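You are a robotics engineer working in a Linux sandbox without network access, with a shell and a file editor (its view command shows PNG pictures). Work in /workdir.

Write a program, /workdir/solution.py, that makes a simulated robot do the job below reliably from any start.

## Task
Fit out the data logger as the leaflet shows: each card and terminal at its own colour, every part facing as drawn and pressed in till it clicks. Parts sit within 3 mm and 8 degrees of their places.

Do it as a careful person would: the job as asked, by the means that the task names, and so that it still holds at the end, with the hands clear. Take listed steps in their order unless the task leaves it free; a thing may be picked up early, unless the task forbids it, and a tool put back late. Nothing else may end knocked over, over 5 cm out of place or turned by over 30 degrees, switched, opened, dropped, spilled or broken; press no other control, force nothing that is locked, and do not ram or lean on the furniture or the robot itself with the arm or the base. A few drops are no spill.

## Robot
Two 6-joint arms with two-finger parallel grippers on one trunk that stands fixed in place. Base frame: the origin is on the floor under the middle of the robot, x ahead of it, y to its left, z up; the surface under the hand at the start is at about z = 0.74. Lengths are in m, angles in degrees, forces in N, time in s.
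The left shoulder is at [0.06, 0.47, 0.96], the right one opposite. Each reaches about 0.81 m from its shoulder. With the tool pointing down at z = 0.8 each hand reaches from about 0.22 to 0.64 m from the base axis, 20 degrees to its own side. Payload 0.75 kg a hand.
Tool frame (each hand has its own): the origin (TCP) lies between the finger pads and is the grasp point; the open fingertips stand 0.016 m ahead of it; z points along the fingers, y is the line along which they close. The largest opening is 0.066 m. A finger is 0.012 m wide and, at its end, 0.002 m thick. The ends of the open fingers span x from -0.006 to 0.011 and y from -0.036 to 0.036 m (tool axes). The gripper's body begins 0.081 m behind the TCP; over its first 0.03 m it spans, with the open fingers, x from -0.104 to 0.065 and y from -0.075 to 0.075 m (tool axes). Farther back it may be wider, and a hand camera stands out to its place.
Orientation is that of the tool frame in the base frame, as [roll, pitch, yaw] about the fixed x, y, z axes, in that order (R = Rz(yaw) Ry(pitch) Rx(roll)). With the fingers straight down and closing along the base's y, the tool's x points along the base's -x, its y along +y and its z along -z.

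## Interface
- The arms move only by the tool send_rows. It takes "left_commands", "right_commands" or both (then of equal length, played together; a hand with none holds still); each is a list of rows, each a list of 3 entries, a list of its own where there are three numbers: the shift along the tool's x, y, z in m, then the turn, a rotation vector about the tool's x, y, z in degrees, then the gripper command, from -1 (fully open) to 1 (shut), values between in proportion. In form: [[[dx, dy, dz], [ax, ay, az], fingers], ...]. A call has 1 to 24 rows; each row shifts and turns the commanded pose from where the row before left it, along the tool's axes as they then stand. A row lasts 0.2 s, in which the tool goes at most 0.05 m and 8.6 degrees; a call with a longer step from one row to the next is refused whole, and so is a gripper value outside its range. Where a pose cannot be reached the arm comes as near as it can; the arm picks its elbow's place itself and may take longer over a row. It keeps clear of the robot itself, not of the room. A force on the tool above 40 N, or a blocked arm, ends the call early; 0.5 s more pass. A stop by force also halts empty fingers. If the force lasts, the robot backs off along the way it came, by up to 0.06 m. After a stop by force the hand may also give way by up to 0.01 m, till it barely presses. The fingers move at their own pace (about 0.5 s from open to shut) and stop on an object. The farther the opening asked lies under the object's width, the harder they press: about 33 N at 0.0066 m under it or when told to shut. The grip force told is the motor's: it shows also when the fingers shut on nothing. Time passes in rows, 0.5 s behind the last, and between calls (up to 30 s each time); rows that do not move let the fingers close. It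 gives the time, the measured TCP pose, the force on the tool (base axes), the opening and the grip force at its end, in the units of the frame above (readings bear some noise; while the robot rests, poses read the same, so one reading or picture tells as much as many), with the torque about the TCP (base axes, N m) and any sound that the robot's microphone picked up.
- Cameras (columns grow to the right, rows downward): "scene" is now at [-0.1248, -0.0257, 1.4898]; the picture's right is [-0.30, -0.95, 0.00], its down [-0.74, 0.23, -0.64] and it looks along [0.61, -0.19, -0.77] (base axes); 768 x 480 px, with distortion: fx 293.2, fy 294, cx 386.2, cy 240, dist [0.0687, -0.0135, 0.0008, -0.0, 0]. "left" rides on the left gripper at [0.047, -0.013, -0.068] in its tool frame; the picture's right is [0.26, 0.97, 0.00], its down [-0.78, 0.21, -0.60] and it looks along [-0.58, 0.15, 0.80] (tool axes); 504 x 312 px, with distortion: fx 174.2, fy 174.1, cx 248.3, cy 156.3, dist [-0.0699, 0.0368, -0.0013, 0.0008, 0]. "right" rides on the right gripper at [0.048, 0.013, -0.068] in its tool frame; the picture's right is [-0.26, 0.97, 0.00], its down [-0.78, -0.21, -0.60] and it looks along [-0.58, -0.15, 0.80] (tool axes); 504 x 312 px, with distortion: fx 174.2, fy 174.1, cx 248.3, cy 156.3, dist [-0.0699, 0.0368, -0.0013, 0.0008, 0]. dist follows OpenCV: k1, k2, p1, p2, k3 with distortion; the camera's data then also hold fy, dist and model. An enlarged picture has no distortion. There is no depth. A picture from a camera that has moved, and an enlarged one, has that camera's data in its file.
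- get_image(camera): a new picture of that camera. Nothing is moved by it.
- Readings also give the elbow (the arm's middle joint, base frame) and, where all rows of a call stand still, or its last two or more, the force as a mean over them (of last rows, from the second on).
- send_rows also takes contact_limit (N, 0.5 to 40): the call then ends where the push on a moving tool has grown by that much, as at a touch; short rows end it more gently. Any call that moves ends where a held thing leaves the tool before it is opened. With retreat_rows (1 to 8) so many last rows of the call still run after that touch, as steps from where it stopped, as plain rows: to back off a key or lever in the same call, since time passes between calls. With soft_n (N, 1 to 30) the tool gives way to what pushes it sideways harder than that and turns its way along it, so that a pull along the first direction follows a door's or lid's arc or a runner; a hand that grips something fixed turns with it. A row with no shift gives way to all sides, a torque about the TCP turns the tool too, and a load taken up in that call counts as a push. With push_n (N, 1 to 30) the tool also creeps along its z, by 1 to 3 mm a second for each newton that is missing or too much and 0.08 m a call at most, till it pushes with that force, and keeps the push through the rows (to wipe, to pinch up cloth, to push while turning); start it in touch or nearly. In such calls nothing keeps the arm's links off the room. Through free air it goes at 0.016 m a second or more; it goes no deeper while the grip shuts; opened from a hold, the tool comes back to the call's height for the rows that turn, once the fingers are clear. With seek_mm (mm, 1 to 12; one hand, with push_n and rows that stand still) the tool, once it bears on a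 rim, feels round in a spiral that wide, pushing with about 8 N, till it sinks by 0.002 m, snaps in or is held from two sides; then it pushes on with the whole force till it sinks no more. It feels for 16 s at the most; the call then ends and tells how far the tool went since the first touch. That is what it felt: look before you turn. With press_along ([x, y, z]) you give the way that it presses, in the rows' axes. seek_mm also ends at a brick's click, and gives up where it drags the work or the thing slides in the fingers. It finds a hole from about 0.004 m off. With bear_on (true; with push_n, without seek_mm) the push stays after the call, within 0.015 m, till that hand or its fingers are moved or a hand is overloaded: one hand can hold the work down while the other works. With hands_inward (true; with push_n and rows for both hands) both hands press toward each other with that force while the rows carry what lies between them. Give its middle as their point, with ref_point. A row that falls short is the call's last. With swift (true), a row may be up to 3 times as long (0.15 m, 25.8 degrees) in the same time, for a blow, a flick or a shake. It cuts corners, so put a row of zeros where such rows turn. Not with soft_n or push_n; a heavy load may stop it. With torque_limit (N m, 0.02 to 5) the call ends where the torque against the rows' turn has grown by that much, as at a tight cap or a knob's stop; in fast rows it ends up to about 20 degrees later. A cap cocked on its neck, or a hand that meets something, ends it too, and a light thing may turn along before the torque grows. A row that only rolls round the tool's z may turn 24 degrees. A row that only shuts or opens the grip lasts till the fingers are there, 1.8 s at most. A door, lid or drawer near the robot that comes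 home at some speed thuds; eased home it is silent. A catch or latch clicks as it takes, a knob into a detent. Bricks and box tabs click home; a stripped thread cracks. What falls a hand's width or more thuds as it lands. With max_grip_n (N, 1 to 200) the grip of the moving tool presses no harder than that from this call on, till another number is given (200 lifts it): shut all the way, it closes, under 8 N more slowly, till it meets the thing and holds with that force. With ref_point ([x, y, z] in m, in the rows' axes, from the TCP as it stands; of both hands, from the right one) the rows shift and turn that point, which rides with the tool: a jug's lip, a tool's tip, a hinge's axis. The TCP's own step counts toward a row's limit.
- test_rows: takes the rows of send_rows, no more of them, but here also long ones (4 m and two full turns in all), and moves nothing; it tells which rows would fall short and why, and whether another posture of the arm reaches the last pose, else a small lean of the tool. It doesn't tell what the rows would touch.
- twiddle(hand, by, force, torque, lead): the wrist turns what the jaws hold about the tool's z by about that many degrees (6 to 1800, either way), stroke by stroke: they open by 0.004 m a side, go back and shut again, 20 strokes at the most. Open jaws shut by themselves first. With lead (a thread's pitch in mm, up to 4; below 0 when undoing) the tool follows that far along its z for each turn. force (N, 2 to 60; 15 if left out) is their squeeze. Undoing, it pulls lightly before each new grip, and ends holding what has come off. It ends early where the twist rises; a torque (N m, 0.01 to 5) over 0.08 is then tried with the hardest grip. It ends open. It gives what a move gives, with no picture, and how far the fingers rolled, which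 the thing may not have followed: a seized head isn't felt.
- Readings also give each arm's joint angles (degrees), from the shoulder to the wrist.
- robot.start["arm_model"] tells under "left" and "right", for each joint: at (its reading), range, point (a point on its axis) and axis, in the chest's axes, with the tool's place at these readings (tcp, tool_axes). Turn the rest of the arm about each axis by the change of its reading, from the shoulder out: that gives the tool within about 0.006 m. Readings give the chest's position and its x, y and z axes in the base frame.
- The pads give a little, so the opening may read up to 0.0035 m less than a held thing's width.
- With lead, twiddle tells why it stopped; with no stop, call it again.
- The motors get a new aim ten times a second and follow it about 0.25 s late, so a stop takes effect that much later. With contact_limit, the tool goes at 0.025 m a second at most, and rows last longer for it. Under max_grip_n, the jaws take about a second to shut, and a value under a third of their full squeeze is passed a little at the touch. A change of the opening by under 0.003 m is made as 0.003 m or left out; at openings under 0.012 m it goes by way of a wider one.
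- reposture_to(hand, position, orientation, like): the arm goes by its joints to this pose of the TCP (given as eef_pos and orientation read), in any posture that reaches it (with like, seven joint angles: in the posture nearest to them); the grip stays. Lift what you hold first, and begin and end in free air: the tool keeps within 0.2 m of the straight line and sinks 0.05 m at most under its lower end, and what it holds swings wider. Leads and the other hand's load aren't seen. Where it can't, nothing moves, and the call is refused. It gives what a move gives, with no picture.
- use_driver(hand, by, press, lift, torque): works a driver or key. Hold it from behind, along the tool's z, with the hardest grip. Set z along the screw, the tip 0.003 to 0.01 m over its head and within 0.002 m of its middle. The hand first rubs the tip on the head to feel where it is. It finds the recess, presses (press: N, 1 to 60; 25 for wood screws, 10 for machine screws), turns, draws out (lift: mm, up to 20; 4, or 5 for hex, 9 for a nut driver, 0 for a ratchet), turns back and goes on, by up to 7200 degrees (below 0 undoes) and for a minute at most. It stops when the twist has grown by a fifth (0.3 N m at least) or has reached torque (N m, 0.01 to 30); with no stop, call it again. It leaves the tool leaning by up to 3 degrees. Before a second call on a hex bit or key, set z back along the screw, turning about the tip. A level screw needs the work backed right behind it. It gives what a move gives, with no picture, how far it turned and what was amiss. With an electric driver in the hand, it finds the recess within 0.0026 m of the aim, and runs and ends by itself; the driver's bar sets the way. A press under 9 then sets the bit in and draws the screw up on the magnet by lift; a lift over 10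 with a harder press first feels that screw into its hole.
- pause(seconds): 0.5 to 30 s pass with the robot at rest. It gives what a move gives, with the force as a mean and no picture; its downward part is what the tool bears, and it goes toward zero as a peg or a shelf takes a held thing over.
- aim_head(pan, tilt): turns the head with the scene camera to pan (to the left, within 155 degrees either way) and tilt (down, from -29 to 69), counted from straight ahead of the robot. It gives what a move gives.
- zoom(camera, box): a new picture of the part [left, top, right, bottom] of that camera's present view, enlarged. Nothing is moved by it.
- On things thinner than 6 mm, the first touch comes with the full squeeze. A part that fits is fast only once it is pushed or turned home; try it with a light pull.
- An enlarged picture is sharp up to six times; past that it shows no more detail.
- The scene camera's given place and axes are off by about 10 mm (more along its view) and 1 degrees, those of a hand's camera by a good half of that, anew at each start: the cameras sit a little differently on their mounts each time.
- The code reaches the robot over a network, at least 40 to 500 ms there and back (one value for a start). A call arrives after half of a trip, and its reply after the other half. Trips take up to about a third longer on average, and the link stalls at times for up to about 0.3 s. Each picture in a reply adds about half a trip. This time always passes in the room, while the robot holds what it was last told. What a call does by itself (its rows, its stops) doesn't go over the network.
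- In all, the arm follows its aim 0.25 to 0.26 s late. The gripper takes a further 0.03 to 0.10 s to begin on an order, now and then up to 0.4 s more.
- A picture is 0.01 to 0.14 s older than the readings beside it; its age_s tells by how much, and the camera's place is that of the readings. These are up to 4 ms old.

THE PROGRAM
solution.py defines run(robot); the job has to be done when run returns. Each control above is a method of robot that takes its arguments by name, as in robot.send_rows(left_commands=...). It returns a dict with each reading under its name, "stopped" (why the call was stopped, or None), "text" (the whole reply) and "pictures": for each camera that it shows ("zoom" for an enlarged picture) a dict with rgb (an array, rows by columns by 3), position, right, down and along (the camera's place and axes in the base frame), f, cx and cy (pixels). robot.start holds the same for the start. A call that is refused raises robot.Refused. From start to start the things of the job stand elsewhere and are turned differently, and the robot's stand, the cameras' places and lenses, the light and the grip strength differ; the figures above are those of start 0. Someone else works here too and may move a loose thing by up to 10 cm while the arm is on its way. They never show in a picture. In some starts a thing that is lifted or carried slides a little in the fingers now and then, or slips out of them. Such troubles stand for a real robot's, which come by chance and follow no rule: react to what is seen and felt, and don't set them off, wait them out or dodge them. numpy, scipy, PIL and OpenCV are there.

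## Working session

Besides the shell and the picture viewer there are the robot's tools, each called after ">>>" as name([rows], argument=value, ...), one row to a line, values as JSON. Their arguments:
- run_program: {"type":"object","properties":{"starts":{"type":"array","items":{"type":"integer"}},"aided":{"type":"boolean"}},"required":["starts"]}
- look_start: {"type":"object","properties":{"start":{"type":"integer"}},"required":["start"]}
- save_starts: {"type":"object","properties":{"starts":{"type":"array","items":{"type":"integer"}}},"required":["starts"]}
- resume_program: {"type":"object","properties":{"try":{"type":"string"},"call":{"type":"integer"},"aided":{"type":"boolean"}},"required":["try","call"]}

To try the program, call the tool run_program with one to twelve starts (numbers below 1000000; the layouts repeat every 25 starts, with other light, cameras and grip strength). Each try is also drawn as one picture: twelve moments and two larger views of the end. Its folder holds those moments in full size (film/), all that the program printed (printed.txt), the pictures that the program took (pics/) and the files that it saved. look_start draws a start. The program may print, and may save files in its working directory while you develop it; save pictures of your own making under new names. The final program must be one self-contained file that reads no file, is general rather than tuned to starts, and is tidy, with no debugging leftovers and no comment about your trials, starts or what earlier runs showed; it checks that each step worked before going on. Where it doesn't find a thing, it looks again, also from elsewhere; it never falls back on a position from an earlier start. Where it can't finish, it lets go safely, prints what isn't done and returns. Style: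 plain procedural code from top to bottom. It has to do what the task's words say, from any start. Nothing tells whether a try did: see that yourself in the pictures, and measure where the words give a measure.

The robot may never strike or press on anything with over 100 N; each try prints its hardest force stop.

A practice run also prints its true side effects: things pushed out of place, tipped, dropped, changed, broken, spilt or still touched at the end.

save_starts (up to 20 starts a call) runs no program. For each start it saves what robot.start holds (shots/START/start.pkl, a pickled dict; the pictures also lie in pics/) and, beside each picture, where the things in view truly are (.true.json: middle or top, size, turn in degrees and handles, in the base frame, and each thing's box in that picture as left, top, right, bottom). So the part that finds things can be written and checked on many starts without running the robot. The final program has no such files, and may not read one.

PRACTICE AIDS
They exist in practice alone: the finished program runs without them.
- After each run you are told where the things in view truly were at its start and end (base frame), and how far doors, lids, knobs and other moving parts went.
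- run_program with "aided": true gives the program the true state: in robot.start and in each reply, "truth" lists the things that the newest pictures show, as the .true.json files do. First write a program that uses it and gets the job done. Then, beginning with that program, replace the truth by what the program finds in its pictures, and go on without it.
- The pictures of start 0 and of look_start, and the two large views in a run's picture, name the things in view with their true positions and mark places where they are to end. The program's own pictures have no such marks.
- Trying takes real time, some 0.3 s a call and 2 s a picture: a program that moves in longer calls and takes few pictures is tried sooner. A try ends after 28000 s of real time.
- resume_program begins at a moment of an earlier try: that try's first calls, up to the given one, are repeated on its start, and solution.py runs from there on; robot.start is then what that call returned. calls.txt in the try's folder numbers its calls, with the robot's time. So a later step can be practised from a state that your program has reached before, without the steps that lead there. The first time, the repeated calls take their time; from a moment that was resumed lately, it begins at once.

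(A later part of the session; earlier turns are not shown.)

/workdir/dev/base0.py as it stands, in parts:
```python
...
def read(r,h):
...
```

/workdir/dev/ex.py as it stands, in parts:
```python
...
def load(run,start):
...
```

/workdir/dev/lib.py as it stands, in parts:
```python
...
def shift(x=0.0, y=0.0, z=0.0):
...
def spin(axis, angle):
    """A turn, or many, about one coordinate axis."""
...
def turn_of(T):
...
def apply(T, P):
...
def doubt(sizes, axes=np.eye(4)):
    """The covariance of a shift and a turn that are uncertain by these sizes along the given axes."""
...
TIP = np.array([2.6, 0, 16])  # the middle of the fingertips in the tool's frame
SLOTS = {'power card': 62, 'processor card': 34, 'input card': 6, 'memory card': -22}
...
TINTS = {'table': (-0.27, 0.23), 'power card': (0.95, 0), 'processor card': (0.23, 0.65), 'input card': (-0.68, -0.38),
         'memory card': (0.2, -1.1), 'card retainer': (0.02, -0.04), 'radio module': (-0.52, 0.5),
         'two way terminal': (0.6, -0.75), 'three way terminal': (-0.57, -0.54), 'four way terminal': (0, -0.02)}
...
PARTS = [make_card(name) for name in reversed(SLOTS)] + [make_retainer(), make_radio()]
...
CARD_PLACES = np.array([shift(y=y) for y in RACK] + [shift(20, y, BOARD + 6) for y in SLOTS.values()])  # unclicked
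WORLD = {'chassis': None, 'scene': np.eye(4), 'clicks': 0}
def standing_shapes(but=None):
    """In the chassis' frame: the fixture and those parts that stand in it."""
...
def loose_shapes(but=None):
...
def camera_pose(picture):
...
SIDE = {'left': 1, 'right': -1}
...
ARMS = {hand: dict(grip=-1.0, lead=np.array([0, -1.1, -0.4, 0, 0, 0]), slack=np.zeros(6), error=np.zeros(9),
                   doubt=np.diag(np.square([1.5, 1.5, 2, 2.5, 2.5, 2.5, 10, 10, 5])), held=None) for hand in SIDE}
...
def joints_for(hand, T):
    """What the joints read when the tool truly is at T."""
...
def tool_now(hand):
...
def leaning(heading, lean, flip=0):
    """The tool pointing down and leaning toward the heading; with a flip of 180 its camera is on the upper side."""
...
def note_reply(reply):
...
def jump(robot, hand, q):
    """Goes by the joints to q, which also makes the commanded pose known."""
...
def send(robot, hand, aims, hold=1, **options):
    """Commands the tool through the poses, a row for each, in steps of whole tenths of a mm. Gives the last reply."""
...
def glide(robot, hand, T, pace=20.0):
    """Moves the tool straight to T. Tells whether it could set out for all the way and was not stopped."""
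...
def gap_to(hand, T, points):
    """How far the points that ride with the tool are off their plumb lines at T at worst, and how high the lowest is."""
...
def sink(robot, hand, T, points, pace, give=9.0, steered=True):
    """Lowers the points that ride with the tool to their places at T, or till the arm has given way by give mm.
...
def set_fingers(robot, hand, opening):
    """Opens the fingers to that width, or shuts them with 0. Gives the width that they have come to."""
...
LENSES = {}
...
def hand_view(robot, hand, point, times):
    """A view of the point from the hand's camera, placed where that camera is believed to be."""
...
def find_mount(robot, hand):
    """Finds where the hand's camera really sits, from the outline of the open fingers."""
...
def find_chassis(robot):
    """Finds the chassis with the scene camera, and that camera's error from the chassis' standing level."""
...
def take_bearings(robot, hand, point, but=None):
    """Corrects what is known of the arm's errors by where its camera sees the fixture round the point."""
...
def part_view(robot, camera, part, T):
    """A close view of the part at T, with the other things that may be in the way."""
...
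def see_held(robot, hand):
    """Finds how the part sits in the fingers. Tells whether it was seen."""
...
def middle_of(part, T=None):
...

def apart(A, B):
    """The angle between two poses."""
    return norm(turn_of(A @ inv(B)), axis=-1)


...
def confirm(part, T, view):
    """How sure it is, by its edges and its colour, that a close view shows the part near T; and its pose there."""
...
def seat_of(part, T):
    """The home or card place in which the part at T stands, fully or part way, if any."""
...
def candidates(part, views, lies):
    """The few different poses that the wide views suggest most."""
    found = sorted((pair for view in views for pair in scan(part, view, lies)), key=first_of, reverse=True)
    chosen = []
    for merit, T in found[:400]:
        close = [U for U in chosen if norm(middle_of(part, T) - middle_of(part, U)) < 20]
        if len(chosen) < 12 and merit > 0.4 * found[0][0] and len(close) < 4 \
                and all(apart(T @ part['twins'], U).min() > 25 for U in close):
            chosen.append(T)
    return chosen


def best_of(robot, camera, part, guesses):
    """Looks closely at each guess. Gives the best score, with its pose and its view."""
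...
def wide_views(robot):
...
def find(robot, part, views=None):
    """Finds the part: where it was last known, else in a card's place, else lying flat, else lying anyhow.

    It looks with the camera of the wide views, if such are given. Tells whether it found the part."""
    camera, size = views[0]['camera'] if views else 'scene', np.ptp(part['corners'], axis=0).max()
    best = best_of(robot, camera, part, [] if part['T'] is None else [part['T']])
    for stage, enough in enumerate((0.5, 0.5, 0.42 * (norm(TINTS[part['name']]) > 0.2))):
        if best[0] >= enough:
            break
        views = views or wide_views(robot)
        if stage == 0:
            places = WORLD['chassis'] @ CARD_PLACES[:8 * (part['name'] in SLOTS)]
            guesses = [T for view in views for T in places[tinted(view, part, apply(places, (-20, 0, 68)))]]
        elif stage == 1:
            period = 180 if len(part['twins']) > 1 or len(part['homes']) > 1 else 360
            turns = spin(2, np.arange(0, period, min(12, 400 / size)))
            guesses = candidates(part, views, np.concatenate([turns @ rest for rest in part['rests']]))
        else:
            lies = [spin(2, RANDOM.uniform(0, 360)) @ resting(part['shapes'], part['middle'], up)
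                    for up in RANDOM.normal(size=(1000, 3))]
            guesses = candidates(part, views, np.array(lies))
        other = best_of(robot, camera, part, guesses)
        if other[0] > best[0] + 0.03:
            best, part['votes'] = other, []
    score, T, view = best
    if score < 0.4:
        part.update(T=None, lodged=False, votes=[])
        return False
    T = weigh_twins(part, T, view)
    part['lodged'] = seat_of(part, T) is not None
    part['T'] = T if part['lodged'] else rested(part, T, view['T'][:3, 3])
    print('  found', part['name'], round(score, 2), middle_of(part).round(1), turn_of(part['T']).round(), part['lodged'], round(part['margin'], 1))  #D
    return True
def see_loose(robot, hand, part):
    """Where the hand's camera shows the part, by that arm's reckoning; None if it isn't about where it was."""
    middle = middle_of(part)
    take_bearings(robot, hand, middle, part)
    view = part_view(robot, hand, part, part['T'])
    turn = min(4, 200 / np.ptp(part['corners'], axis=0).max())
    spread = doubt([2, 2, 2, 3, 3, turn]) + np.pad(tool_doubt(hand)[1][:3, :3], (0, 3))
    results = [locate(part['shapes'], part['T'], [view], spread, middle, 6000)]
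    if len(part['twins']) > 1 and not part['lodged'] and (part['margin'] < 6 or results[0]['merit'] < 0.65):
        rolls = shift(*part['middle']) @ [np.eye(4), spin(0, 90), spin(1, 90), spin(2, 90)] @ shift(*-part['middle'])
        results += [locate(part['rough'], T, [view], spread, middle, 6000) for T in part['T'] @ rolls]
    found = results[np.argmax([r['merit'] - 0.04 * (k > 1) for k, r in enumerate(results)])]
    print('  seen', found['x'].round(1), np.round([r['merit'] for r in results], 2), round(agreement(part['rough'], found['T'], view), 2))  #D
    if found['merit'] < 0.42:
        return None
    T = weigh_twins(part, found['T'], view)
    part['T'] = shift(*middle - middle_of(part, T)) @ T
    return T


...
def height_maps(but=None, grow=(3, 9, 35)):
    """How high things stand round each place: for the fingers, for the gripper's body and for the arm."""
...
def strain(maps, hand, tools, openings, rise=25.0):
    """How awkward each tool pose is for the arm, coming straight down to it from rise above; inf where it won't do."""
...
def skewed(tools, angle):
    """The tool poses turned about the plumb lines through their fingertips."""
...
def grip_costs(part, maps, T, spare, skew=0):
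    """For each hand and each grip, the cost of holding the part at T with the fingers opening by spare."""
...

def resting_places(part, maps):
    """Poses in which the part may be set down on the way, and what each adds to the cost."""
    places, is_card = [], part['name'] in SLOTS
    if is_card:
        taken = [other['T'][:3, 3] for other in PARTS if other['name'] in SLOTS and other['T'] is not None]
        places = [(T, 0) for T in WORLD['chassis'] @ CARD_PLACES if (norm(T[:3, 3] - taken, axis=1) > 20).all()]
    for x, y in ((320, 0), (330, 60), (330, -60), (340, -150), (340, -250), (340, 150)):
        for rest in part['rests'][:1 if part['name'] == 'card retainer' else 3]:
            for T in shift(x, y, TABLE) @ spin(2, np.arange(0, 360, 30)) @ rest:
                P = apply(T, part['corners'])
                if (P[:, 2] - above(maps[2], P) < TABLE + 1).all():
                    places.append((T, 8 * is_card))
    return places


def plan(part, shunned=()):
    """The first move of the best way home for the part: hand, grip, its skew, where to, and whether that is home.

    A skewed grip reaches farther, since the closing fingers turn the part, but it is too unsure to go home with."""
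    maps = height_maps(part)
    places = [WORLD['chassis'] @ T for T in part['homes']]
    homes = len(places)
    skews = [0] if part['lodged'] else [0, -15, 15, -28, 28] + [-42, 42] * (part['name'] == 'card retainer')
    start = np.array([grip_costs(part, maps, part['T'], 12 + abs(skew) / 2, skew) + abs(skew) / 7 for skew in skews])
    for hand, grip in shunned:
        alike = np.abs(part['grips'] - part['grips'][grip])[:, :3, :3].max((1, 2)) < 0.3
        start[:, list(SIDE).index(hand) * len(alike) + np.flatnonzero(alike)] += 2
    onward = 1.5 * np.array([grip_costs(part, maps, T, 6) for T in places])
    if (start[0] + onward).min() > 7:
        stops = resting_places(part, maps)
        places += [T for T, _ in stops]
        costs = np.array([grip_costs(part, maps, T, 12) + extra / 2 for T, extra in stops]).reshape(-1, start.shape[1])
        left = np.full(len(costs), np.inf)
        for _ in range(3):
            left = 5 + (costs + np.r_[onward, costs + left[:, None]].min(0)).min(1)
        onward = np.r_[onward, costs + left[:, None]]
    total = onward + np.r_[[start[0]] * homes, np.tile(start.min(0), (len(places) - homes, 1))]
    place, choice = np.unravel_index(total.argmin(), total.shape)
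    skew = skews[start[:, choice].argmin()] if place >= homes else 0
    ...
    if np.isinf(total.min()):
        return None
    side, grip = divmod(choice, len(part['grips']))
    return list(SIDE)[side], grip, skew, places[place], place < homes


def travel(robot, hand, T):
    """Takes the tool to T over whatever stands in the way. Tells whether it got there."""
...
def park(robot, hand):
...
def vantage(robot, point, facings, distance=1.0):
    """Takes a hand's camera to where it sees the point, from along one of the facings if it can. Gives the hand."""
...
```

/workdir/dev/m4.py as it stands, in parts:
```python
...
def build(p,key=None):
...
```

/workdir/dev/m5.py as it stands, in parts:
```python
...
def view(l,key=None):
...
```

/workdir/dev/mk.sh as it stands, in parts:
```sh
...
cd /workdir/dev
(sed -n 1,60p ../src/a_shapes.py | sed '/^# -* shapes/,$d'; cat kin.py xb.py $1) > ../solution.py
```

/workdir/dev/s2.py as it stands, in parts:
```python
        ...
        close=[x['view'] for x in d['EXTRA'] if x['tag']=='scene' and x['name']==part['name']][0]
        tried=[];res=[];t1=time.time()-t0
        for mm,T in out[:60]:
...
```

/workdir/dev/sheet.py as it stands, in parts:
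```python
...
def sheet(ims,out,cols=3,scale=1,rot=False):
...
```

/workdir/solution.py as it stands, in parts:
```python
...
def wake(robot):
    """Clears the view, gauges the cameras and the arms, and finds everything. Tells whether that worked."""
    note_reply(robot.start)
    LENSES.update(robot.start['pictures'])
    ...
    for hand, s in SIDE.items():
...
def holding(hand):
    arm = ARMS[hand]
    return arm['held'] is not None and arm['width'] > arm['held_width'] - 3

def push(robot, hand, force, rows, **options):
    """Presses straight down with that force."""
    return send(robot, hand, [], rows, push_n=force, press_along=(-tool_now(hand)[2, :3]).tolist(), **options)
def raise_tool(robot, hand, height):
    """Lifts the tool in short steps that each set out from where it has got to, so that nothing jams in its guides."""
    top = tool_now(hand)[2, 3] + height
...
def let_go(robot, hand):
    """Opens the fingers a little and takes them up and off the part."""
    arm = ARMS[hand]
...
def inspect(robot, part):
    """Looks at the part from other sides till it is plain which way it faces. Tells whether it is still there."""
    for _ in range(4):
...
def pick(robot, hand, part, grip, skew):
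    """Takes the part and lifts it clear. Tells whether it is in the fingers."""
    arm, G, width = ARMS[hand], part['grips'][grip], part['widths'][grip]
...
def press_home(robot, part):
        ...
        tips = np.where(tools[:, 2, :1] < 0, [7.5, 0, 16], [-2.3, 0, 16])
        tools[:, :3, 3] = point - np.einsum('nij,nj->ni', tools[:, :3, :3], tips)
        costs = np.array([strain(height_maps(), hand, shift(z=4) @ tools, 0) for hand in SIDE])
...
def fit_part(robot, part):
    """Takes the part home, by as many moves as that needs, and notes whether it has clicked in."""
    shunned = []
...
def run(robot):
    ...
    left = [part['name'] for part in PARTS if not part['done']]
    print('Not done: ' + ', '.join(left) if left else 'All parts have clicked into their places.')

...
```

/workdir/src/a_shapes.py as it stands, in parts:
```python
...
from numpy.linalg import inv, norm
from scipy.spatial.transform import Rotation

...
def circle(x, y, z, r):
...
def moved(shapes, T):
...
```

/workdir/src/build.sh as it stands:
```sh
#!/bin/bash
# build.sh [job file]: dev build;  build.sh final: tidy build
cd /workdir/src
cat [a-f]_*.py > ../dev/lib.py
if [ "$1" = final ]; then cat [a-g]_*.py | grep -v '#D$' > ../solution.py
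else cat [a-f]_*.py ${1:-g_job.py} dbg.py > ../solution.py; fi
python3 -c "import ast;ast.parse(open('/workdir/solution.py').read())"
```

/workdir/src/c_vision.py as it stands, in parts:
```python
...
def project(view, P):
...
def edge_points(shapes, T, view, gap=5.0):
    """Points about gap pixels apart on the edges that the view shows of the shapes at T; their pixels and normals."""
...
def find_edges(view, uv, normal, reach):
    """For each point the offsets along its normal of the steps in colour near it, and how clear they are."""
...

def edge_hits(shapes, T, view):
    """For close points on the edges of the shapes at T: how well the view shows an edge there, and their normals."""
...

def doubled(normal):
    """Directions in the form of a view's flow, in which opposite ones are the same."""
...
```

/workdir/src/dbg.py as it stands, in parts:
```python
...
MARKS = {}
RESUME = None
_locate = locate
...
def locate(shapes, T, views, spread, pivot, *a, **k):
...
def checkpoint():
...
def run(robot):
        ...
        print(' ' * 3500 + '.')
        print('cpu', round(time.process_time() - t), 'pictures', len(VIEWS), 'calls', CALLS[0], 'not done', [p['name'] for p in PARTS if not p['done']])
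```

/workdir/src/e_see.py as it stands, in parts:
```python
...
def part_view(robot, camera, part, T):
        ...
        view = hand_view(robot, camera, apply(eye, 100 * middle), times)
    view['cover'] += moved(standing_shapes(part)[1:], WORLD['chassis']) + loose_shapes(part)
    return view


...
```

```bash
cd /workdir/src; python3 - <<'E'
def sub(f,a,b,n=1):
    s=open(f).read(); assert s.count(a)>=1,(f,a); open(f,'w').write(s.replace(a,b) if n==0 else s.replace(a,b,n))
s=open('c_vision.py').read()
a=s.index('def edge_hits(');b=s.index('def doubled(')
s=s[:a]+'''def edge_hits(view, uv, normal):
    """How well the view shows an edge at each of these pixels."""
    place, clear = find_edges(view, uv, normal, 2)
    return (clear * np.exp(-0.5 * place ** 2)).max(1)


def evidence(shapes, T, view):
    """How many more of the shapes' edge points the view shows than it lacks, roughly."""
    _, uv, normal = edge_points(shapes, T, view, 2.0)
    return (edge_hits(view, uv, normal) - 0.3).sum() if len(uv) > 7 else 0.0


def agreement(shapes, T, view):
    """How well a close view shows the shapes at T, by those edges that it would not show without them.

    The edges of their main direction count for no more than the rest."""
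    _, uv, normal = edge_points(shapes, T, view, 2.0)
    shown = len(uv) / (len(edge_points(shapes, T, dict(view, cover=[]), 2.0)[0]) + 1)
    fresh = view['known'].query(np.c_[uv, 2 * doubled(normal)])[0] > 2.2
    if fresh.sum() < 25:
        return 0.0
    hits, ways = edge_hits(view, uv[fresh], normal[fresh]), doubled(normal[fresh])
    alike = ways @ ways.T > 0.7
    main = alike[alike.sum(1).argmax()]
    return np.sqrt(hits[main].sum() * hits[~main].sum() / (main.sum() + 2) / ((~main).sum() + 2)) * min(0.4 + shown, 1)


'''+s[b:]
open('c_vision.py','w').write(s)
sub('a_shapes.py',"from scipy.spatial.transform","from scipy.spatial import cKDTree\nfrom scipy.spatial.transform")
sub('e_see.py','''    view['cover'] += moved(standing_shapes(part)[1:], WORLD['chassis']) + loose_shapes(part)
    return view
''','''    others = moved(standing_shapes(part), WORLD['chassis']) + loose_shapes(part)
    _, uv, normal = edge_points(others, np.eye(4), view, 1.5)
    return dict(view, cover=view['cover'] + others[1:], known=cKDTree(np.c_[uv, 2 * doubled(normal)]))
''')
E
./build.sh; cd ../dev; python3 - <<'E'
s=open('s2.py').read()
s=s.replace("        tried=[];res=[];t1","""        _,uv,normal=edge_points(moved(standing_shapes(part),WORLD['chassis']),np.eye(4),dict(close,cover=[]),1.5);close['known']=cKDTree(np.c_[uv,2*doubled(normal)])
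        tried=[];res=[];t1""")
s=s.replace("        c=(part","""        if part is PARTS[5]:
            im=close['rgb'].copy();u,v=project(close,middle_of(part,T)).astype(int);im=cv2.resize(im[v-60:v+60,u-70:u+70],None,fx=3,fy=3,interpolation=cv2.INTER_CUBIC)
            for a,b in (edge_points(part['rough'],T,close,2)[1]-[u-70,v-60]+.5)*3: cv2.circle(im,(int(a),int(b)),0,(255,0,255))
            cv2.imwrite(f'/workdir/v/radio{s}.png',im[...,::-1])
        c=(part""")
open('s2.py','w').write(s)
E
(python3 s2.py 0 > /tmp/o0 2>&1 & python3 s2.py 1 > /tmp/o1 2>&1; wait); grep -hv twins /tmp/o0 /tmp/o1 | sort -k2,2 -k1,1n | sed 's/true.*false....../ /; s/err.*//' ; python3 -c "
from sheet import *;import cv2
sheet([cv2.imread(f'/workdir/v/radio{s}.png')[...,::-1] for s in (2,3,4,5)],'/workdir/v/s.png',4)"
```

```text
0 card reta  [0.75 0.49] F [0.1  0.09 0.16 0.13] 
1 card reta  [0.73 0.48 0.3 ] F [0.23 0.1  0.1  0.21] 
2 card reta  [0.71 0.54] F [0.07 0.11 0.07 0.26] 
3 card reta  [0.71 0.46] F [0.19 0.1  0.12 0.12] 
4 card reta  [0.61 0.49] F [0.21 0.05 0.13 0.07] 
5 card reta  [0.37 0.57 0.37] F [0.13 0.1  0.11 0.19] 
6 card reta  [0.67 0.47] F [0.1  0.3  0.11 0.06] 
7 card reta  [0.74 0.75 0.45 0.46] F [0.33 0.31 0.17 0.11] 
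8 card reta  [0.66 0.46] F [0.34 0.15 0.08 0.11] 
10 card reta  [0.74 0.45 0.66] F [0.25 0.19 0.14 0.14] 
0 four way   [0.62 0.42 0.47 0.27] F [0.35 0.24 0.36 0.24] 
1 four way   [0.68 0.44 0.68 0.4 ] F [0.25 0.24 0.18 0.24] 
2 four way   [0.72 0.44 0.72 0.72] F [0.18 0.24 0.07 0.08] 
3 four way   [0.73 0.42 0.42 0.5 ] F [0.39 0.39 0.23 0.37] 
4 four way   [0.62 0.41 0.28 0.4 ] F [0.18 0.26 0.18 0.26] 
5 four way   [0.64 0.63 0.45 0.45] F [0.16 0.36 0.16 0.29] 
6 four way   [0.68 0.46 0.2  0.4 ] F [0.22 0.06 0.18 0.07] 
7 four way   [0.72 0.51 0.41 0.32] F [0.18 0.24 0.2  0.23] 
8 four way   [0.65 0.56 0.43 0.59] F [0.26 0.26 0.29 0.11] 
10 four way   [0.75 0.44 0.56 0.38] F [0.15 0.13 0.13 0.16] 
0 radio mod  [0.74 0.43 0.36 0.47] F [0.11 0.23 0.04 0.04] 
1 radio mod  [0.75 0.48 0.29 0.53] F [0.19 0.1  0.11 0.18] 
2 radio mod  [0.29 0.27 0.49 0.2 ] F [] 
3 radio mod  [0.76 0.5  0.42 0.36] F [0.05 0.09] 
4 radio mod  [0.24 0.74 0.43 0.56] F [] 
5 radio mod  [0.54 0.45 0.17 0.24] F [0.04 0.03 0.02] 
6 radio mod  [0.72 0.5  0.35 0.42] F [0.14 0.09 0.27 0.1 ] 
7 radio mod  [0.47 0.74 0.36 0.45] F [0.21 0.14 0.17 0.05] 
8 radio mod  [0.69 0.47 0.45 0.41] F [0.07 0.08 0.07 0.17] 
10 radio mod  [0.69 0.5  0.38 0.41] F [0.07] 
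0 three way  [0.73 0.78 0.52 0.48] F [0.08 0.22 0.   0.19] 
1 three way  [0.73 0.76 0.76 0.55] F [0.   0.   0.   0.15] 
2 three way  [0.67 0.68 0.68 0.56] F [0.   0.   0.18 0.15] 
3 three way  [0.71 0.71 0.72 0.53] F [] 
4 three way  [0.75 0.71 0.49 0.51] F [0.15 0.15 0.15] 
5 three way  [0.69 0.73 0.69 0.55] F [0.19 0.   0.   0.05] 
6 three way  [0.7  0.69 0.52 0.53] F [0.   0.08 0.   0.18] 
7 three way  [0.72 0.77 0.72 0.72] F [] 
8 three way  [0.77 0.71 0.76 0.61] F [0.38 0.3  0.21] 
10 three way  [0.71 0.69 0.68 0.32] F [0.   0.06 0.   0.  ] 
0 two way t  [0.77 0.63 0.78 0.54] F [] 
1 two way t  [0.8  0.63 0.63 0.43] F [] 
2 two way t  [0.76 0.76 0.45 0.6 ] F [] 
3 two way t  [0.76 0.47 0.75 0.37] F [] 
4 two way t  [0.78 0.47 0.61 0.78] F [] 
5 two way t  [0.63 0.68 0.73 0.62] F [] 
6 two way t  [0.67 0.66 0.45 0.5 ] F [] 
7 two way t  [0.76 0.46 0.44 0.38] F [] 
8 two way t  [0.71 0.62 0.59 0.71] F [] 
10 two way t  [0.73 0.51 0.61 0.59] F [] 
```

View /workdir/v/s.png

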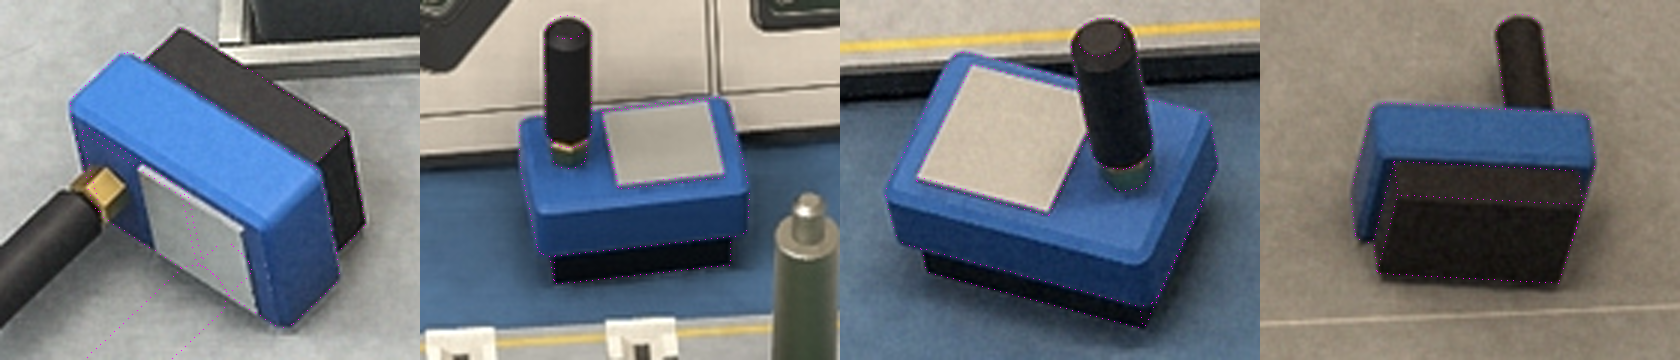

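```bash
cd /workdir/src; python3 - <<'E'
def sub(f,a,b,n=1):
    s=open(f).read(); assert s.count(a)>=1,(f,a); open(f,'w').write(s.replace(a,b) if n==0 else s.replace(a,b,n))
sub('e_seek.py',"len(close) < 4","len(close) < 6")
sub('e_seek.py',"len(chosen) < 12","len(chosen) < 14")
sub('e_seek.py',"(0.5, 0.5, 0.42 * (norm","(0.52, 0.52, 0.56 * (norm")
sub('e_seek.py','''        other = best_of(robot, camera, part, guesses)
        if other[0] > best[0] + 0.03:
            best, part['votes'] = other, []
''','''        score, T, view = best_of(robot, camera, part, guesses)
        if score > 0.3 and stage > 0:
            score, T = max((score, T), confirm(part, turned(part, T, spin(2, 180)), view), key=first_of)
        if score > best[0] + 0.03:
            best, part['votes'] = (score, T, view), []
''')
sub('e_seek.py',"        if best[0] >= enough:\n","        if best[0] >= enough or best[0] > 0.45 and seat_of(part, best[1]) is not None:\n")
sub('e_seek.py','''def apart(''','''def turned(part, T, turn):
    """The pose T turned about the part's middle, along the part's own axes."""
    return T @ shift(*part['middle']) @ turn @ shift(*-part['middle'])


def apart(''')
sub('e_seek.py','''        rolls = shift(*part['middle']) @ [np.eye(4), spin(0, 90), spin(1, 90), spin(2, 90)] @ shift(*-part['middle'])
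        results += [locate(part['rough'], T, [view], spread, middle, 6000) for T in part['T'] @ rolls]
''','''        rolls = turned(part, part['T'], np.array([np.eye(4), spin(0, 90), spin(1, 90), spin(2, 90)]))
        results += [locate(part['rough'], T, [view], spread, middle, 6000) for T in rolls]
''')
sub('f_plan.py','''    places = [WORLD['chassis'] @ T for T in part['homes']]
''','''    places = list(WORLD['chassis'] @ np.array(part['homes']))
''')
sub('f_plan.py','''        taken = [other['T'][:3, 3] for other in PARTS if other['name'] in SLOTS and other['T'] is not None]
        places = [(T, 0) for T in WORLD['chassis'] @ CARD_PLACES if (norm(T[:3, 3] - taken, axis=1) > 20).all()]
''','''        places = [(T, 0) for T in WORLD['chassis'] @ CARD_PLACES if occupant(T, part) is None]
''')
sub('f_plan.py','''def resting_places(''','''def occupant(place, part):
    """The part, be it this one or another, that stands where this one would be at the place; or None."""
    return next((other for other in PARTS if other['T'] is not None
                 and norm(middle_of(other) - middle_of(part, place)) < 21), None)


def resting_places(''')
E
cat > g_job.py <<'E'
# ---------------------------------------------------------------- the job

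def wake(robot):
    """Clears the view, gauges the cameras and the arms, and finds everything. Tells whether that worked."""
    note_reply(robot.start)
    LENSES.update(robot.start['pictures'])
    for hand, arm in ARMS.items():
        arm['told'] = inv(arm['read']) @ camera_pose(robot.start['pictures'][hand])
    for hand, s in SIDE.items():
        for heading in (0, -60, 60):
            jump(robot, hand, joints_for(hand, shift(310, 480 * s, 1030) @ leaning(0, 0, heading)))
            if find_mount(robot, hand):
                break
    if not find_chassis(robot):
        return False
    views = wide_views(robot)
    for part in sorted(PARTS, key=lambda part: -norm(TINTS[part['name']])):
        find(robot, part, views)
    for hand, s in SIDE.items():
        for y in (100, 160, 40):
            travel(robot, hand, shift(500, y * s, 940) @ leaning(-20 * s, 45, 180))
            if take_bearings(robot, hand, apply(WORLD['chassis'], (0, 50 * s, 20))):
                break
        else:
            return False
        park(robot, hand)
    return True


def search(robot, part, closely):
    """Looks for the part with the scene camera; if that fails or is not trusted, also from the hands."""
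    if find(robot, part) and not closely:
        return True
    seen = part['T']
    spots = [(60, -100, 0), (60, 100, 0), (-60, 0, 0), (-60, -260, 0), (-60, 260, 0), (-220, -120, 0), (-220, 120, 0)]
    for point in ([] if seen is None else [middle_of(part)]) + list(apply(WORLD['chassis'], spots)):
        hand = vantage(robot, point, [(0, 0, 1)], 3.0)
        if hand is not None:
            take_bearings(robot, hand, point, part)
            found = find(robot, part, [hand_view(robot, hand, point, 1.7)])
            park(robot, hand)
            if found:
                return True
    part['T'] = seen
    return seen is not None


def inspect(robot, part):
    """Looks at the part from other sides till it is plain which way it faces. Tells whether it is still there."""
    for _ in range(4):
        if part['margin'] > 6:
            break
        best, rival = part['T'], part['rival']
        same_top = best[:3, 2] @ rival[:3, 2] > 0.7
        hand = vantage(robot, middle_of(part), [-T[:3, 0] if same_top else T[:3, 2] for T in (best, rival)])
        if hand is None:
            break
        seen = see_loose(robot, hand, part)
        park(robot, hand)
        if seen is None:
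            return False
    return True


def holding(hand):
    arm = ARMS[hand]
    return arm['held'] is not None and arm['width'] > arm['held_width'] - 3


def push(robot, hand, force, rows, **options):
    """Presses straight down with that force."""
    return send(robot, hand, [], rows, push_n=force, press_along=(-tool_now(hand)[2, :3]).tolist(), **options)


def raise_tool(robot, hand, height):
    """Lifts the tool in short steps that each set out from where it has got to, so that nothing jams in its guides."""
    top = tool_now(hand)[2, 3] + height
    for _ in range(10):
        left = top - tool_now(hand)[2, 3]
        if left < 4:
            return True
        glide(robot, hand, shift(z=min(left + 2, 12)) @ tool_now(hand), 5)
        print('    raise', tool_now(hand)[:3, 3].round(1), ARMS[hand]['force'])  #D
    return False


def pick(robot, hand, part, grip, skew):
    """Takes the part and lifts it clear. Tells whether it is in the fingers."""
    arm, G, width = ARMS[hand], part['grips'][grip], part['widths'][grip]
    planned, opening = part['T'], width + 13 + abs(skew) / 2
    set_fingers(robot, hand, opening)
    if not travel(robot, hand, shift(z=40) @ skewed(planned @ G, skew)):
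        return False
    T = see_loose(robot, hand, part)
    if T is None or apart(T, planned) > 12:
        return False
    tool = skewed(T @ G, skew)
    sink(robot, hand, shift(z=16) @ tool, [TIP], 9, 25)
    left = sink(robot, hand, tool, [TIP], 5, 12)
    print('  at grip', (apply(tool_now(hand), TIP) - apply(tool, TIP)).round(1), turn_of(tool_now(hand) @ inv(tool)).round(1))  #D
    if left > 4 or not -4 < set_fingers(robot, hand, 0) - width < 2 + abs(skew) / 5:
        print('  width', arm['width'])  #D
        set_fingers(robot, hand, opening)
        glide(robot, hand, shift(z=40) @ tool_now(hand), 6)
        return False
    print('  gripped', round(arm['width'], 1), 'of', width)  #D
    offset = apply(inv(tool_now(hand)) @ tool, TIP) - TIP
    arm.update(held=part, held_width=min(arm['width'], width), hold=shift(offset[0], 0, offset[2]) @ inv(G))
    if part['lodged']:
        raise_tool(robot, hand, part['depth'] + 12)
    else:
        glide(robot, hand, shift(z=30) @ tool_now(hand), 8)
    part.update(T=None, lodged=False)
    return holding(hand)


def aim_for(hand, place, height=0.0):
    """The tool's pose that puts the held part that high over the place; and the part's foot, in the tool's frame."""
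    hold, corners = ARMS[hand]['hold'], ARMS[hand]['held']['corners']
    heights = apply(place, corners)[:, 2]
    return shift(z=height) @ place @ inv(hold), apply(hold, corners[heights < heights.min() + 6])


def check_hold(robot, hand, place):
    """Looks at the held part and its place. Gives how far aside of the place it is, and how high over it."""
    take_bearings(robot, hand, place[:3, 3], ARMS[hand]['held'])
    see_held(robot, hand)
    print('  misfit', np.round(gap_to(hand, *aim_for(hand, place)), 1), turn_of(tool_now(hand) @ ARMS[hand]['hold'] @ inv(place)).round(1))  #D
    return gap_to(hand, *aim_for(hand, place))


def set_down(robot, hand, place):
    """Stands the held part on the table. Tells whether it bears on it."""
    check_hold(robot, hand, place)
    sink(robot, hand, *aim_for(hand, place, 12), 8, 20)
    left = sink(robot, hand, *aim_for(hand, place, -14), 2.5, 8)
    print('  down', np.round(gap_to(hand, *aim_for(hand, place)), 1), ARMS[hand]['force'])  #D
    return left < 26


def insert(robot, hand, place, home):
    """Leads the held part into the place, and presses it in if that is its home. Tells whether it stands in it."""
    arm, part = ARMS[hand], ARMS[hand]['held']
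    rim, clicks = part['depth'] - (0 if home else 6), WORLD['clicks']
    check_hold(robot, hand, place)
    for _ in range(5):
        sink(robot, hand, *aim_for(hand, place, rim + 9), 7, 20)
        if not holding(hand):
            break
        if check_hold(robot, hand, place)[0] > 4:
            sink(robot, hand, *aim_for(hand, place, rim + 7), 4)
            check_hold(robot, hand, place)
        sink(robot, hand, *aim_for(hand, place, rim + 1.5), 2.5)
        print('  at rim', np.round(gap_to(hand, *aim_for(hand, place, rim)), 1))  #D
        left = sink(robot, hand, *aim_for(hand, place), 2.5, 7, steered=False)
        print('  sunk to', np.round(gap_to(hand, *aim_for(hand, place)), 1))  #D
        if home or left > rim - 5:
            push(robot, hand, 24 if home else 8, 6, seek_mm=2.5)
        if WORLD['clicks'] > clicks:
            return True
        if not holding(hand):
            break
        off, high = check_hold(robot, hand, place)
        if off < 3 and high < rim - min(rim / 3, 5):
            return True
        raise_tool(robot, hand, rim + 12 - high)
    return False


def put(robot, hand, place):
    """Takes the held part to the place, to stay there. Tells whether it rests there."""
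    part = ARMS[hand]['held']
    seat = seat_of(part, place)
    if not holding(hand) or not travel(robot, hand, aim_for(hand, place, 28 + part['depth'] * (seat is not None))[0]):
        return False
    if seat is None:
        return set_down(robot, hand, place)
    return insert(robot, hand, seat, is_home(part, seat))


def let_go(robot, hand):
    """Opens the fingers a little and takes them up and off the part."""
    arm, part = ARMS[hand], ARMS[hand]['held']
    part.update(T=None, votes=[])
    if holding(hand):
        T = tool_now(hand) @ arm['hold']
        part.update(T=T, lodged=seat_of(part, T) is not None, votes=[(T, min(part['margin'], 8))])
    arm['held'] = None
    set_fingers(robot, hand, arm['width'] + 10)
    glide(robot, hand, shift(z=35) @ tool_now(hand), 6)


def move(robot, part, shunned):
    """Takes the part one move nearer to its home. Tells whether there is a way."""
    step = plan(part, shunned)
    if step is None:
        return False
    hand, grip, skew, place = step
    origin = part['T']
    if not pick(robot, hand, part, grip, skew):
        shunned.append((hand, grip))
    elif not put(robot, hand, place) and holding(hand):
        shunned.append((hand, grip))
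        if not put(robot, hand, origin):
            sink(robot, hand, shift(z=-150) @ tool_now(hand), [TIP], 4)
    if ARMS[hand]['held']:
        let_go(robot, hand)
    park(robot, hand)
    return True


def press_home(robot, part):
    """Presses on a part that stands in its home with the tips of the shut fingers."""
    clicks = WORLD['clicks']
    for point in apply(WORLD['chassis'] @ part['homes'][0], part['presses']):
        tools = np.concatenate([leaning(np.arange(0, 360, 15), lean, flip) for lean in range(0, 61, 10) for flip in (0, 180)])
        tips = np.where(tools[:, 2, :1] < 0, [7.5, 0, 16], [-2.3, 0, 16])
        tools[:, :3, 3] = point - np.einsum('nij,nj->ni', tools[:, :3, :3], tips)
        costs = np.array([strain(height_maps(), hand, shift(z=12) @ tools, 0) for hand in SIDE])
        side, k = np.unravel_index(costs.argmin(), costs.shape)
        hand = list(SIDE)[side]
        set_fingers(robot, hand, 0)
        if np.isfinite(costs.min()) and travel(robot, hand, shift(z=35) @ tools[k]):
            take_bearings(robot, hand, point)
            sink(robot, hand, shift(z=7) @ tools[k], [tips[k]], 6)
            push(robot, hand, 28, 15)
            print('  pressed', (apply(tool_now(hand), tips[k]) - point).round(1))  #D
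            glide(robot, hand, shift(z=30) @ tool_now(hand), 6)
        park(robot, hand)
        if WORLD['clicks'] > clicks:
            return


def is_home(part, seat):
    return seat is not None and norm(WORLD['chassis'] @ np.array(part['homes']) - seat, axis=(1, 2)).min() < 1


def at_home(part):
    """Whether the part stands in its home, fully or part way."""
    return part['T'] is not None and is_home(part, seat_of(part, part['T']))


def seated(robot, part):
    """Whether the scene camera shows the part right down in its home."""
    home = WORLD['chassis'] @ part['homes'][0]
    view = part_view(robot, 'scene', part, home)
    others = standing_shapes(part)[1:]
    covered = dict(view, cover=moved(part['shapes'], home))
    chassis = locate(others, WORLD['chassis'], [covered], doubt([1, 1, 0.3, 0.1, 0.1, 0.4]), home[:3, 3], 500)['T']
    found = locate(part['shapes'], chassis @ part['homes'][0], [view], doubt([0.3, 0.3, 3, 1, 1, 0.3]), middle_of(part, home))
    print('  seated', part['name'], found['x'].round(1), round(found['score'], 2))  #D
    high, _ = np.max(apply(found['T'], part['corners']) - apply(chassis @ part['homes'][0], part['corners']), 0)[2], 0
    return found['score'] > 0.35 and high < 2.5


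def fit_part(robot, part):
    """Takes the part home, by as many moves as that needs, and notes whether it has clicked in."""
    shunned, presses, misses = [], 0, 0
    for _ in range(14):
        checkpoint()  #D
        if not search(robot, part, misses > 1):
            return
        clicks, before = WORLD['clicks'], middle_of(part)
        if at_home(part) and presses < 2:
            presses += 1
            press_home(robot, part)
        elif inspect(robot, part):
            presses = 0
            if not move(robot, part, shunned):
                return
        if at_home(part) and (WORLD['clicks'] > clicks or presses == 2) and seated(robot, part):
            part.update(T=seat_of(part, part['T']), done=True)
            return
        misses = misses + 1 if part['T'] is not None and norm(middle_of(part) - before) < 3 and not presses else 0


def run(robot):
    if wake(robot):
        for part in PARTS:
            if part['done']: continue  #D
            print('==', part['name'])  #D
            fit_part(robot, part)
    left = [part['name'] for part in PARTS if not part['done']]
    print('Not done: ' + ', '.join(left) if left else 'All parts have clicked into their places.')
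E
python3 - <<'E'
def sub(f,a,b,n=1):
    s=open(f).read(); assert s.count(a)>=1,(f,a); open(f,'w').write(s.replace(a,b) if n==0 else s.replace(a,b,n))
sub('g_job.py',"    high, _ = np.max(apply(found['T'], part['corners']) - apply(chassis @ part['homes'][0], part['corners']), 0)[2], 0\n","    high = (apply(found['T'], part['corners']) - apply(chassis @ part['homes'][0], part['corners']))[:, 2].max()\n")
sub('f_plan.py',"    return list(SIDE)[side], grip, skew, places[place], place < homes","    return list(SIDE)[side], grip, skew, places[place]")
sub('f_plan.py',"hand, grip, its skew, where to, and whether that is home.","hand, grip, its skew and where to.")
sub('f_plan.py',"    onward = 1.5 * np.array([grip_costs(part, maps, T, 6) for T in places])\n","    onward = 1.5 * np.array([grip_costs(part, maps, T, 6) for T in places])\n    if occupant(places[0], part) not in (None, part):\n        return None\n")
sub('f_plan.py',"    if occupant(places[0], part) not in (None, part):\n        return None\n","    if (occupant(places[0], part) or part) is not part:\n        return None\n")
sub('f_plan.py',"    side, grip = divmod(choice, len(part['grips']))\n","    side, grip = divmod(choice, len(part['grips']))\n    print('   ', list(SIDE)[side], 'tips', apply(part['grips'][grip], TIP).round(), 'closing', part['grips'][grip][:3, 1].round(), 'along', (part['T'] @ part['grips'][grip])[:3, 2].round(2), (places[place] @ part['grips'][grip])[:3, 2].round(2), 'x up', (part['T'] @ part['grips'][grip])[2, 0].round(2))  #D\n")
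E
cat > build.sh <<'E'
#!/bin/bash
# build.sh [job file]: dev build;  build.sh final: tidy build;  build.sh resume RUNDIR CALL
cd /workdir/src
cat [a-f]_*.py > ../dev/lib.py
if [ "$1" = final ]; then cat [a-g]_*.py | grep -v '#D$' > ../solution.py
elif [ "$1" = resume ]; then cat [a-g]_*.py dbg.py > ../solution.py
python3 -c "
import pickle,base64
print('RESUME =',repr(($3,base64.b64encode(pickle.load(open('/workdir/runs/$2/log.pkl','rb'))['MARKS'][$3]).decode())))" >> ../solution.py
else cat [a-f]_*.py ${1:-g_job.py} dbg.py > ../solution.py; fi
python3 -c "import ast;ast.parse(open('/workdir/solution.py').read())"
python3 -m pyflakes /workdir/solution.py 2>/dev/null
E
./build.sh; cat ../dev/p1.py
```

```text
from s2 import *
R={}
for k in (0,1):R.update(pickle.load(open(f's2_{k}.pkl','rb')))
C0=None
for r,s in [x for x in SETS if x[1] in eval(sys.argv[1])]:
    C=WORLD['chassis']=load(r,s)['WORLD']['chassis']
    ARMS['left']['error'][6:]=ARMS['right']['error'][6:]=C[:3,3]-[543,{0:-45,3:-45,5:-45,8:-45,7:-95}.get(s,5),748]
    for p,y in zip(PARTS[:4],(222,142,262,182)):p.update(T=C@shift(y=y),lodged=True)
    for p in PARTS[4:]:p.update(T=R[s,p['name']][0],lodged=False)
    print('start',s,C[:3,3])
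    for p in PARTS:
        out=[]
        for k in range(5):
            t=time.time();m=plan(p)
            if m is None: out.append('NONE');break
            hand,g,sk,place,home=m
            a,b=skewed(p['T']@p['grips'][g],sk),place@p['grips'][g]
            out.append(f"{hand[0]} w{p['widths'][g]:.0f} sk{sk} sh {joints_for(hand,a)[1]:.0f}>{joints_for(hand,b)[1]:.0f} lean {np.degrees(np.arccos(-a[2,2])):.0f}>{np.degrees(np.arccos(-b[2,2])):.0f} el {joints_for(hand,a)[2]:.0f}>{joints_for(hand,b)[2]:.0f} {time.time()-t:.0f}s")
            p['T']=place;p['lodged']=seat_of(p,place) is not None
            if home:break
        p.update(T=C@p['homes'][0],lodged=True)
        print('  ',p['name'][:9],' | '.join(out),flush=True)
```

```bash
cd /workdir; cat > dev/undef.py <<'E'
import ast,builtins,symtable,sys
src=open('/workdir/solution.py').read()
top=symtable.symtable(src,'s','exec')
defined={s.get_name() for s in top.get_symbols() if s.is_assigned() or s.is_imported() or s.is_namespace()}|set(dir(builtins))
used=set()
def walk(t):
    for s in t.get_symbols():
        if s.is_referenced() and (s.is_global() or t is top):
            used.add(s.get_name())
            if s.get_name() not in defined: print('UNDEFINED',s.get_name(),'in',t.get_name())
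        if t is not top and s.is_local() and s.is_assigned() and not s.is_referenced() and s.get_name()!='_' and not any(s.get_name() in c.get_identifiers() for c in t.get_children()): print('unused local',s.get_name(),'in',t.get_name())
    for c in t.get_children(): walk(c)
walk(top)
print('unused globals',sorted(defined-used-set(dir(builtins))-{'run'}))
E
sed -i 's|^python3 -m pyflakes.*|python3 ../dev/undef.py|' src/build.sh; src/build.sh
```

```text
unused local across in grips_across
unused local uv in locate
unused local F in jacobian
unused local s in jacobian
unused local w in finger_shapes
unused local s in finger_shapes
unused local edge in finger_outline
unused local places in find
unused local turns in find
unused local same_top in inspect
unused local arm in insert
unused local __init__ in Counted
unused local __getattr__ in Counted
unused local p in checkpoint
unused globals ['make_card', 'make_terminal']
```

>>> run_program(starts=[0,1,7])

```text
start 0: the program ran to its end; ended at 1691 s after 1025 calls; force stops 1, the hardest at 40 N; side effects: none; picture: runs/022_start0/film.png
truly, at the start (base frame, m): power card middle [0.543, 0.137, 0.785], turned -90.0 degrees; processor card middle [0.543, 0.217, 0.785], turned -90.0 degrees; input card middle [0.543, 0.097, 0.785], turned -90.0 degrees; memory card middle [0.543, 0.177, 0.785], turned -90.0 degrees; card retainer middle [0.563, -0.31, 0.753], turned -121.0 degrees; radio module middle [0.524, -0.189, 0.76], turned 52.0 degrees; two way terminal middle [0.266, -0.13, 0.746], turned -87.0 degrees; three way terminal middle [0.428, -0.148, 0.754], turned 142.0 degrees; four way terminal middle [0.443, -0.279, 0.754], turned 50.0 degrees; red work t-shirt middle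 [0.527, -0.512, 0.784], its own corners (two of the hem, then the upper outer ends) [[0.433, -0.52, 0.743], [0.537, -0.494, 0.742], [0.446, -0.637, 0.752], [0.459, -0.453, 0.741]], the middle of its top edge [0.636, -0.544, 0.744], 12% lying open; logger chassis middle [0.543, -0.045, 0.793], turned -90.0 degrees; logger assembly jig middle [0.535, -0.045, 0.755], turned -90.0 degrees; yellow bench cloth middle [0.738, 0.645, 0.764], its own corners [[0.802, 0.673, 0.742], [0.807, 0.585, 0.761], [0.679, 0.571, 0.754], [0.803, 0.756, 0.741]], 17% lying open
truly, at the end (base frame, m): power card middle [0.563, 0.016, 0.812], turned -90.0 degrees; processor card middle [0.564, -0.012, 0.807], turned -90.0 degrees; input card middle [0.564, -0.039, 0.807], turned -90.0 degrees; memory card middle [0.564, -0.066, 0.807], turned -90.0 degrees; card retainer middle [0.628, 0.022, 0.79], turned -10.0 degrees; radio module middle [0.572, -0.121, 0.795], turned -90.0 degrees; two way terminal middle [0.494, 0.017, 0.782], turned -91.0 degrees; three way terminal middle [0.494, -0.027, 0.782], turned -90.0 degrees; four way terminal middle [0.494, -0.079, 0.782], turned -89.0 degrees; red work t-shirt middle [0.527, -0.512, 0.784], its own corners (two of the hem, then the upper outer ends) [[0.433, -0.52, 0.743], [0.537, -0.494, 0.742], [0.446, -0.637, 0.752], [0.459, -0.453, 0.741]], the middle of its top edge [0.636, -0.544, 0.744], 12% lying open
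                                                                                                                                                                                                                                                                                                                                                                                                                                                                                                                                                                                                                                                                                                                                                                                                                                                                                                                                                                                                                                                                                                                                                                                                                                                                                                                                                                                                                                                                                                                                                                                                                                                                                                                                                                                                                                                                                                                                                                                                                                                                                                                                                                                                                                                                                                                                                                                                                                                                                                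                                       .
cpu 159 pictures 194 calls 1025 not done ['card retainer']

start 1: the program crashed; ended at 1265 s after 909 calls; force stops 3, the hardest at 52 N; side effects: none; picture: runs/022_start1/film.png
truly, at the start (base frame, m): power card middle [0.543, 0.187, 0.785], turned -90.0 degrees; processor card middle [0.543, 0.267, 0.785], turned -90.0 degrees; input card middle [0.543, 0.147, 0.785], turned -90.0 degrees; memory card middle [0.543, 0.227, 0.785], turned -90.0 degrees; card retainer middle [0.652, -0.186, 0.753], turned -77.0 degrees; radio module middle [0.645, -0.318, 0.752], turned -79.0 degrees; two way terminal middle [0.435, -0.209, 0.754], turned -17.0 degrees; three way terminal middle [0.455, -0.064, 0.754], turned -84.0 degrees; four way terminal middle [0.438, -0.272, 0.754], turned 99.0 degrees; logger chassis middle [0.543, 0.005, 0.793], turned -90.0 degrees; logger assembly jig middle [0.535, 0.005, 0.755], turned -90.0 degrees; red work t-shirt middle [0.527, -0.462, 0.784], its own corners (two of the hem, then the upper outer ends) [[0.434, -0.47, 0.743], [0.537, -0.444, 0.742], [0.446, -0.587, 0.752], [0.459, -0.403, 0.741]], the middle of its top edge [0.636, -0.493, 0.744], 12% lying open
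truly, at the end (base frame, m): power card middle [0.543, 0.187, 0.785], turned -90.0 degrees; processor card middle [0.543, 0.267, 0.785], turned -90.0 degrees; input card middle [0.564, 0.01, 0.807], turned -90.0 degrees; memory card middle [0.564, -0.017, 0.807], turned -90.0 degrees; card retainer middle [0.667, -0.171, 0.745], turned -94.0 degrees; radio module middle [0.454, -0.123, 0.76], turned 44.0 degrees; two way terminal middle [0.435, -0.209, 0.754], turned -17.0 degrees; three way terminal middle [0.455, -0.064, 0.754], turned -84.0 degrees; four way terminal middle [0.438, -0.272, 0.754], turned 99.0 degrees; logger chassis middle [0.544, 0.005, 0.793], turned -90.0 degrees; logger assembly jig middle [0.535, 0.005, 0.755], turned -90.0 degrees; red work t-shirt middle [0.53, -0.502, 0.78], its own corners (two of the hem, then the upper outer ends) [[0.433, -0.469, 0.744], [0.549, -0.454, 0.742], [0.441, -0.588, 0.751], [0.467, -0.397, 0.741]], the middle of its top edge [0.638, -0.541, 0.748], 13% lying open
                                                                                                                                                                                                                                                         .
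cpu 246 pictures 274 calls 909 not done ['processor card', 'power card', 'card retainer', 'radio module', 'two way terminal', 'three way terminal', 'four way terminal']
Traceback (most recent call last):
  File "solution.py", line 1591, in run
    _run(Counted(robot))
    ~~~~^^^^^^^^^^^^^^^^
  File "solution.py", line 1537, in run
    fit_part(robot, part)
    ~~~~~~~~^^^^^^^^^^^^^
  File "solution.py", line 1516, in fit_part
    if not search(robot, part, misses > 1):
           ~~~~~~^^^^^^^^^^^^^^^^^^^^^^^^^
  File "solution.py", line 1292, in search
    hand = vantage(robot, point, [(0, 0, 1)], 3.0)
  File "solution.py", line 1253, in vantage
    return hand if np.isfinite(cost) and travel(robot, hand, T) else None
                                         ~~~~~~^^^^^^^^^^^^^^^^
  File "solution.py", line 1232, in travel
    if shortfall < -25 or follow(robot, hand, route)['stopped']:
                          ~~~~~~^^^^^^^^^^^^^^^^^^^^
  File "solution.py", line 620, in follow
    anchor(robot, hand)
    ~~~~~~^^^^^^^^^^^^^
  File "solution.py", line 589, in anchor
    jump(robot, hand, ARMS[hand]['q'])
    ~~~~^^^^^^^^^^^^^^^^^^^^^^^^^^^^^^
  File "solution.py", line 581, in jump
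    note_reply(robot.reposture_to(hand=hand, position=(T[:3, 3] / 1000).tolist(), like=np.insert(q, 2, 0).tolist(),
               ~~~~~~~~~~~~~~~~~~^^^^^^^^^^^^^^^^^^^^^^^^^^^^^^^^^^^^^^^^^^^^^^^^^^^^^^^^^^^^^^^^^^^^^^^^^^^^^^^^^^
  File "solution.py", line 1570, in call
    return getattr(s.robot, name)(**k)
           ~~~~~~~~~~~~~~~~~~~~~~^^^^^
Refused: it found no way there; nothing moved

start 7: the program ran to its end; ended at 4487 s after 2914 calls; force stops 11, the hardest at 44 N; side effects: none; picture: runs/022_start7/film.png
truly, at the start (base frame, m): power card middle [0.543, 0.087, 0.785], turned -90.0 degrees; processor card middle [0.543, 0.167, 0.785], turned -90.0 degrees; input card middle [0.543, 0.047, 0.785], turned -90.0 degrees; memory card middle [0.543, 0.127, 0.785], turned -90.0 degrees; card retainer middle [0.535, -0.362, 0.753], turned 88.0 degrees; radio module middle [0.565, -0.238, 0.76], turned 56.0 degrees; two way terminal middle [0.449, -0.347, 0.754], turned 19.0 degrees; three way terminal middle [0.505, -0.264, 0.754], turned -70.0 degrees; four way terminal middle [0.404, -0.391, 0.751], turned 68.0 degrees; red work t-shirt middle [0.527, -0.562, 0.784], its own corners (two of the hem, then the upper outer ends) [[0.433, -0.57, 0.743], [0.537, -0.544, 0.742], [0.446, -0.687, 0.752], [0.459, -0.503, 0.741]], the middle of its top edge [0.636, -0.594, 0.744], 12% lying open; logger chassis middle [0.543, -0.095, 0.793], turned -90.0 degrees; logger assembly jig middle [0.535, -0.095, 0.755], turned -90.0 degrees
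truly, at the end (base frame, m): power card middle [0.563, -0.025, 0.81], turned -90.0 degrees; processor card middle [0.563, -0.054, 0.81], turned -89.0 degrees; input card middle [0.563, -0.081, 0.81], turned -90.0 degrees; memory card middle [0.563, -0.11, 0.809], turned -90.0 degrees; card retainer middle [0.587, -0.068, 0.838], turned -89.0 degrees; radio module middle [0.571, -0.163, 0.795], turned -90.0 degrees; two way terminal middle [0.348, -0.061, 0.746], turned -149.0 degrees; three way terminal middle [0.493, -0.069, 0.784], turned -89.0 degrees; four way terminal middle [0.493, -0.121, 0.783], turned -90.0 degrees; red work t-shirt middle [0.527, -0.562, 0.784], its own corners (two of the hem, then the upper outer ends) [[0.433, -0.57, 0.743], [0.537, -0.544, 0.742], [0.446, -0.687, 0.752], [0.459, -0.503, 0.741]], the middle of its top edge [0.636, -0.594, 0.744], 12% lying open
                                                                                                                                                                                                                                                                                                                                                                                                                                                                                                                                                                                                                                                                                                                                                                                                                                                                                                                                                                                                                                                                                                                                                                                                                                                                                                                                                                                                                                                                                                                                                  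                                                                                                                                                                                                                                                                                                                                                                                                                                                                                                                                                                                                                                                                                                                                                                                                                                                                                                                                                                    .
cpu 435 pictures 634 calls 2914 not done ['input card', 'two way terminal']
```

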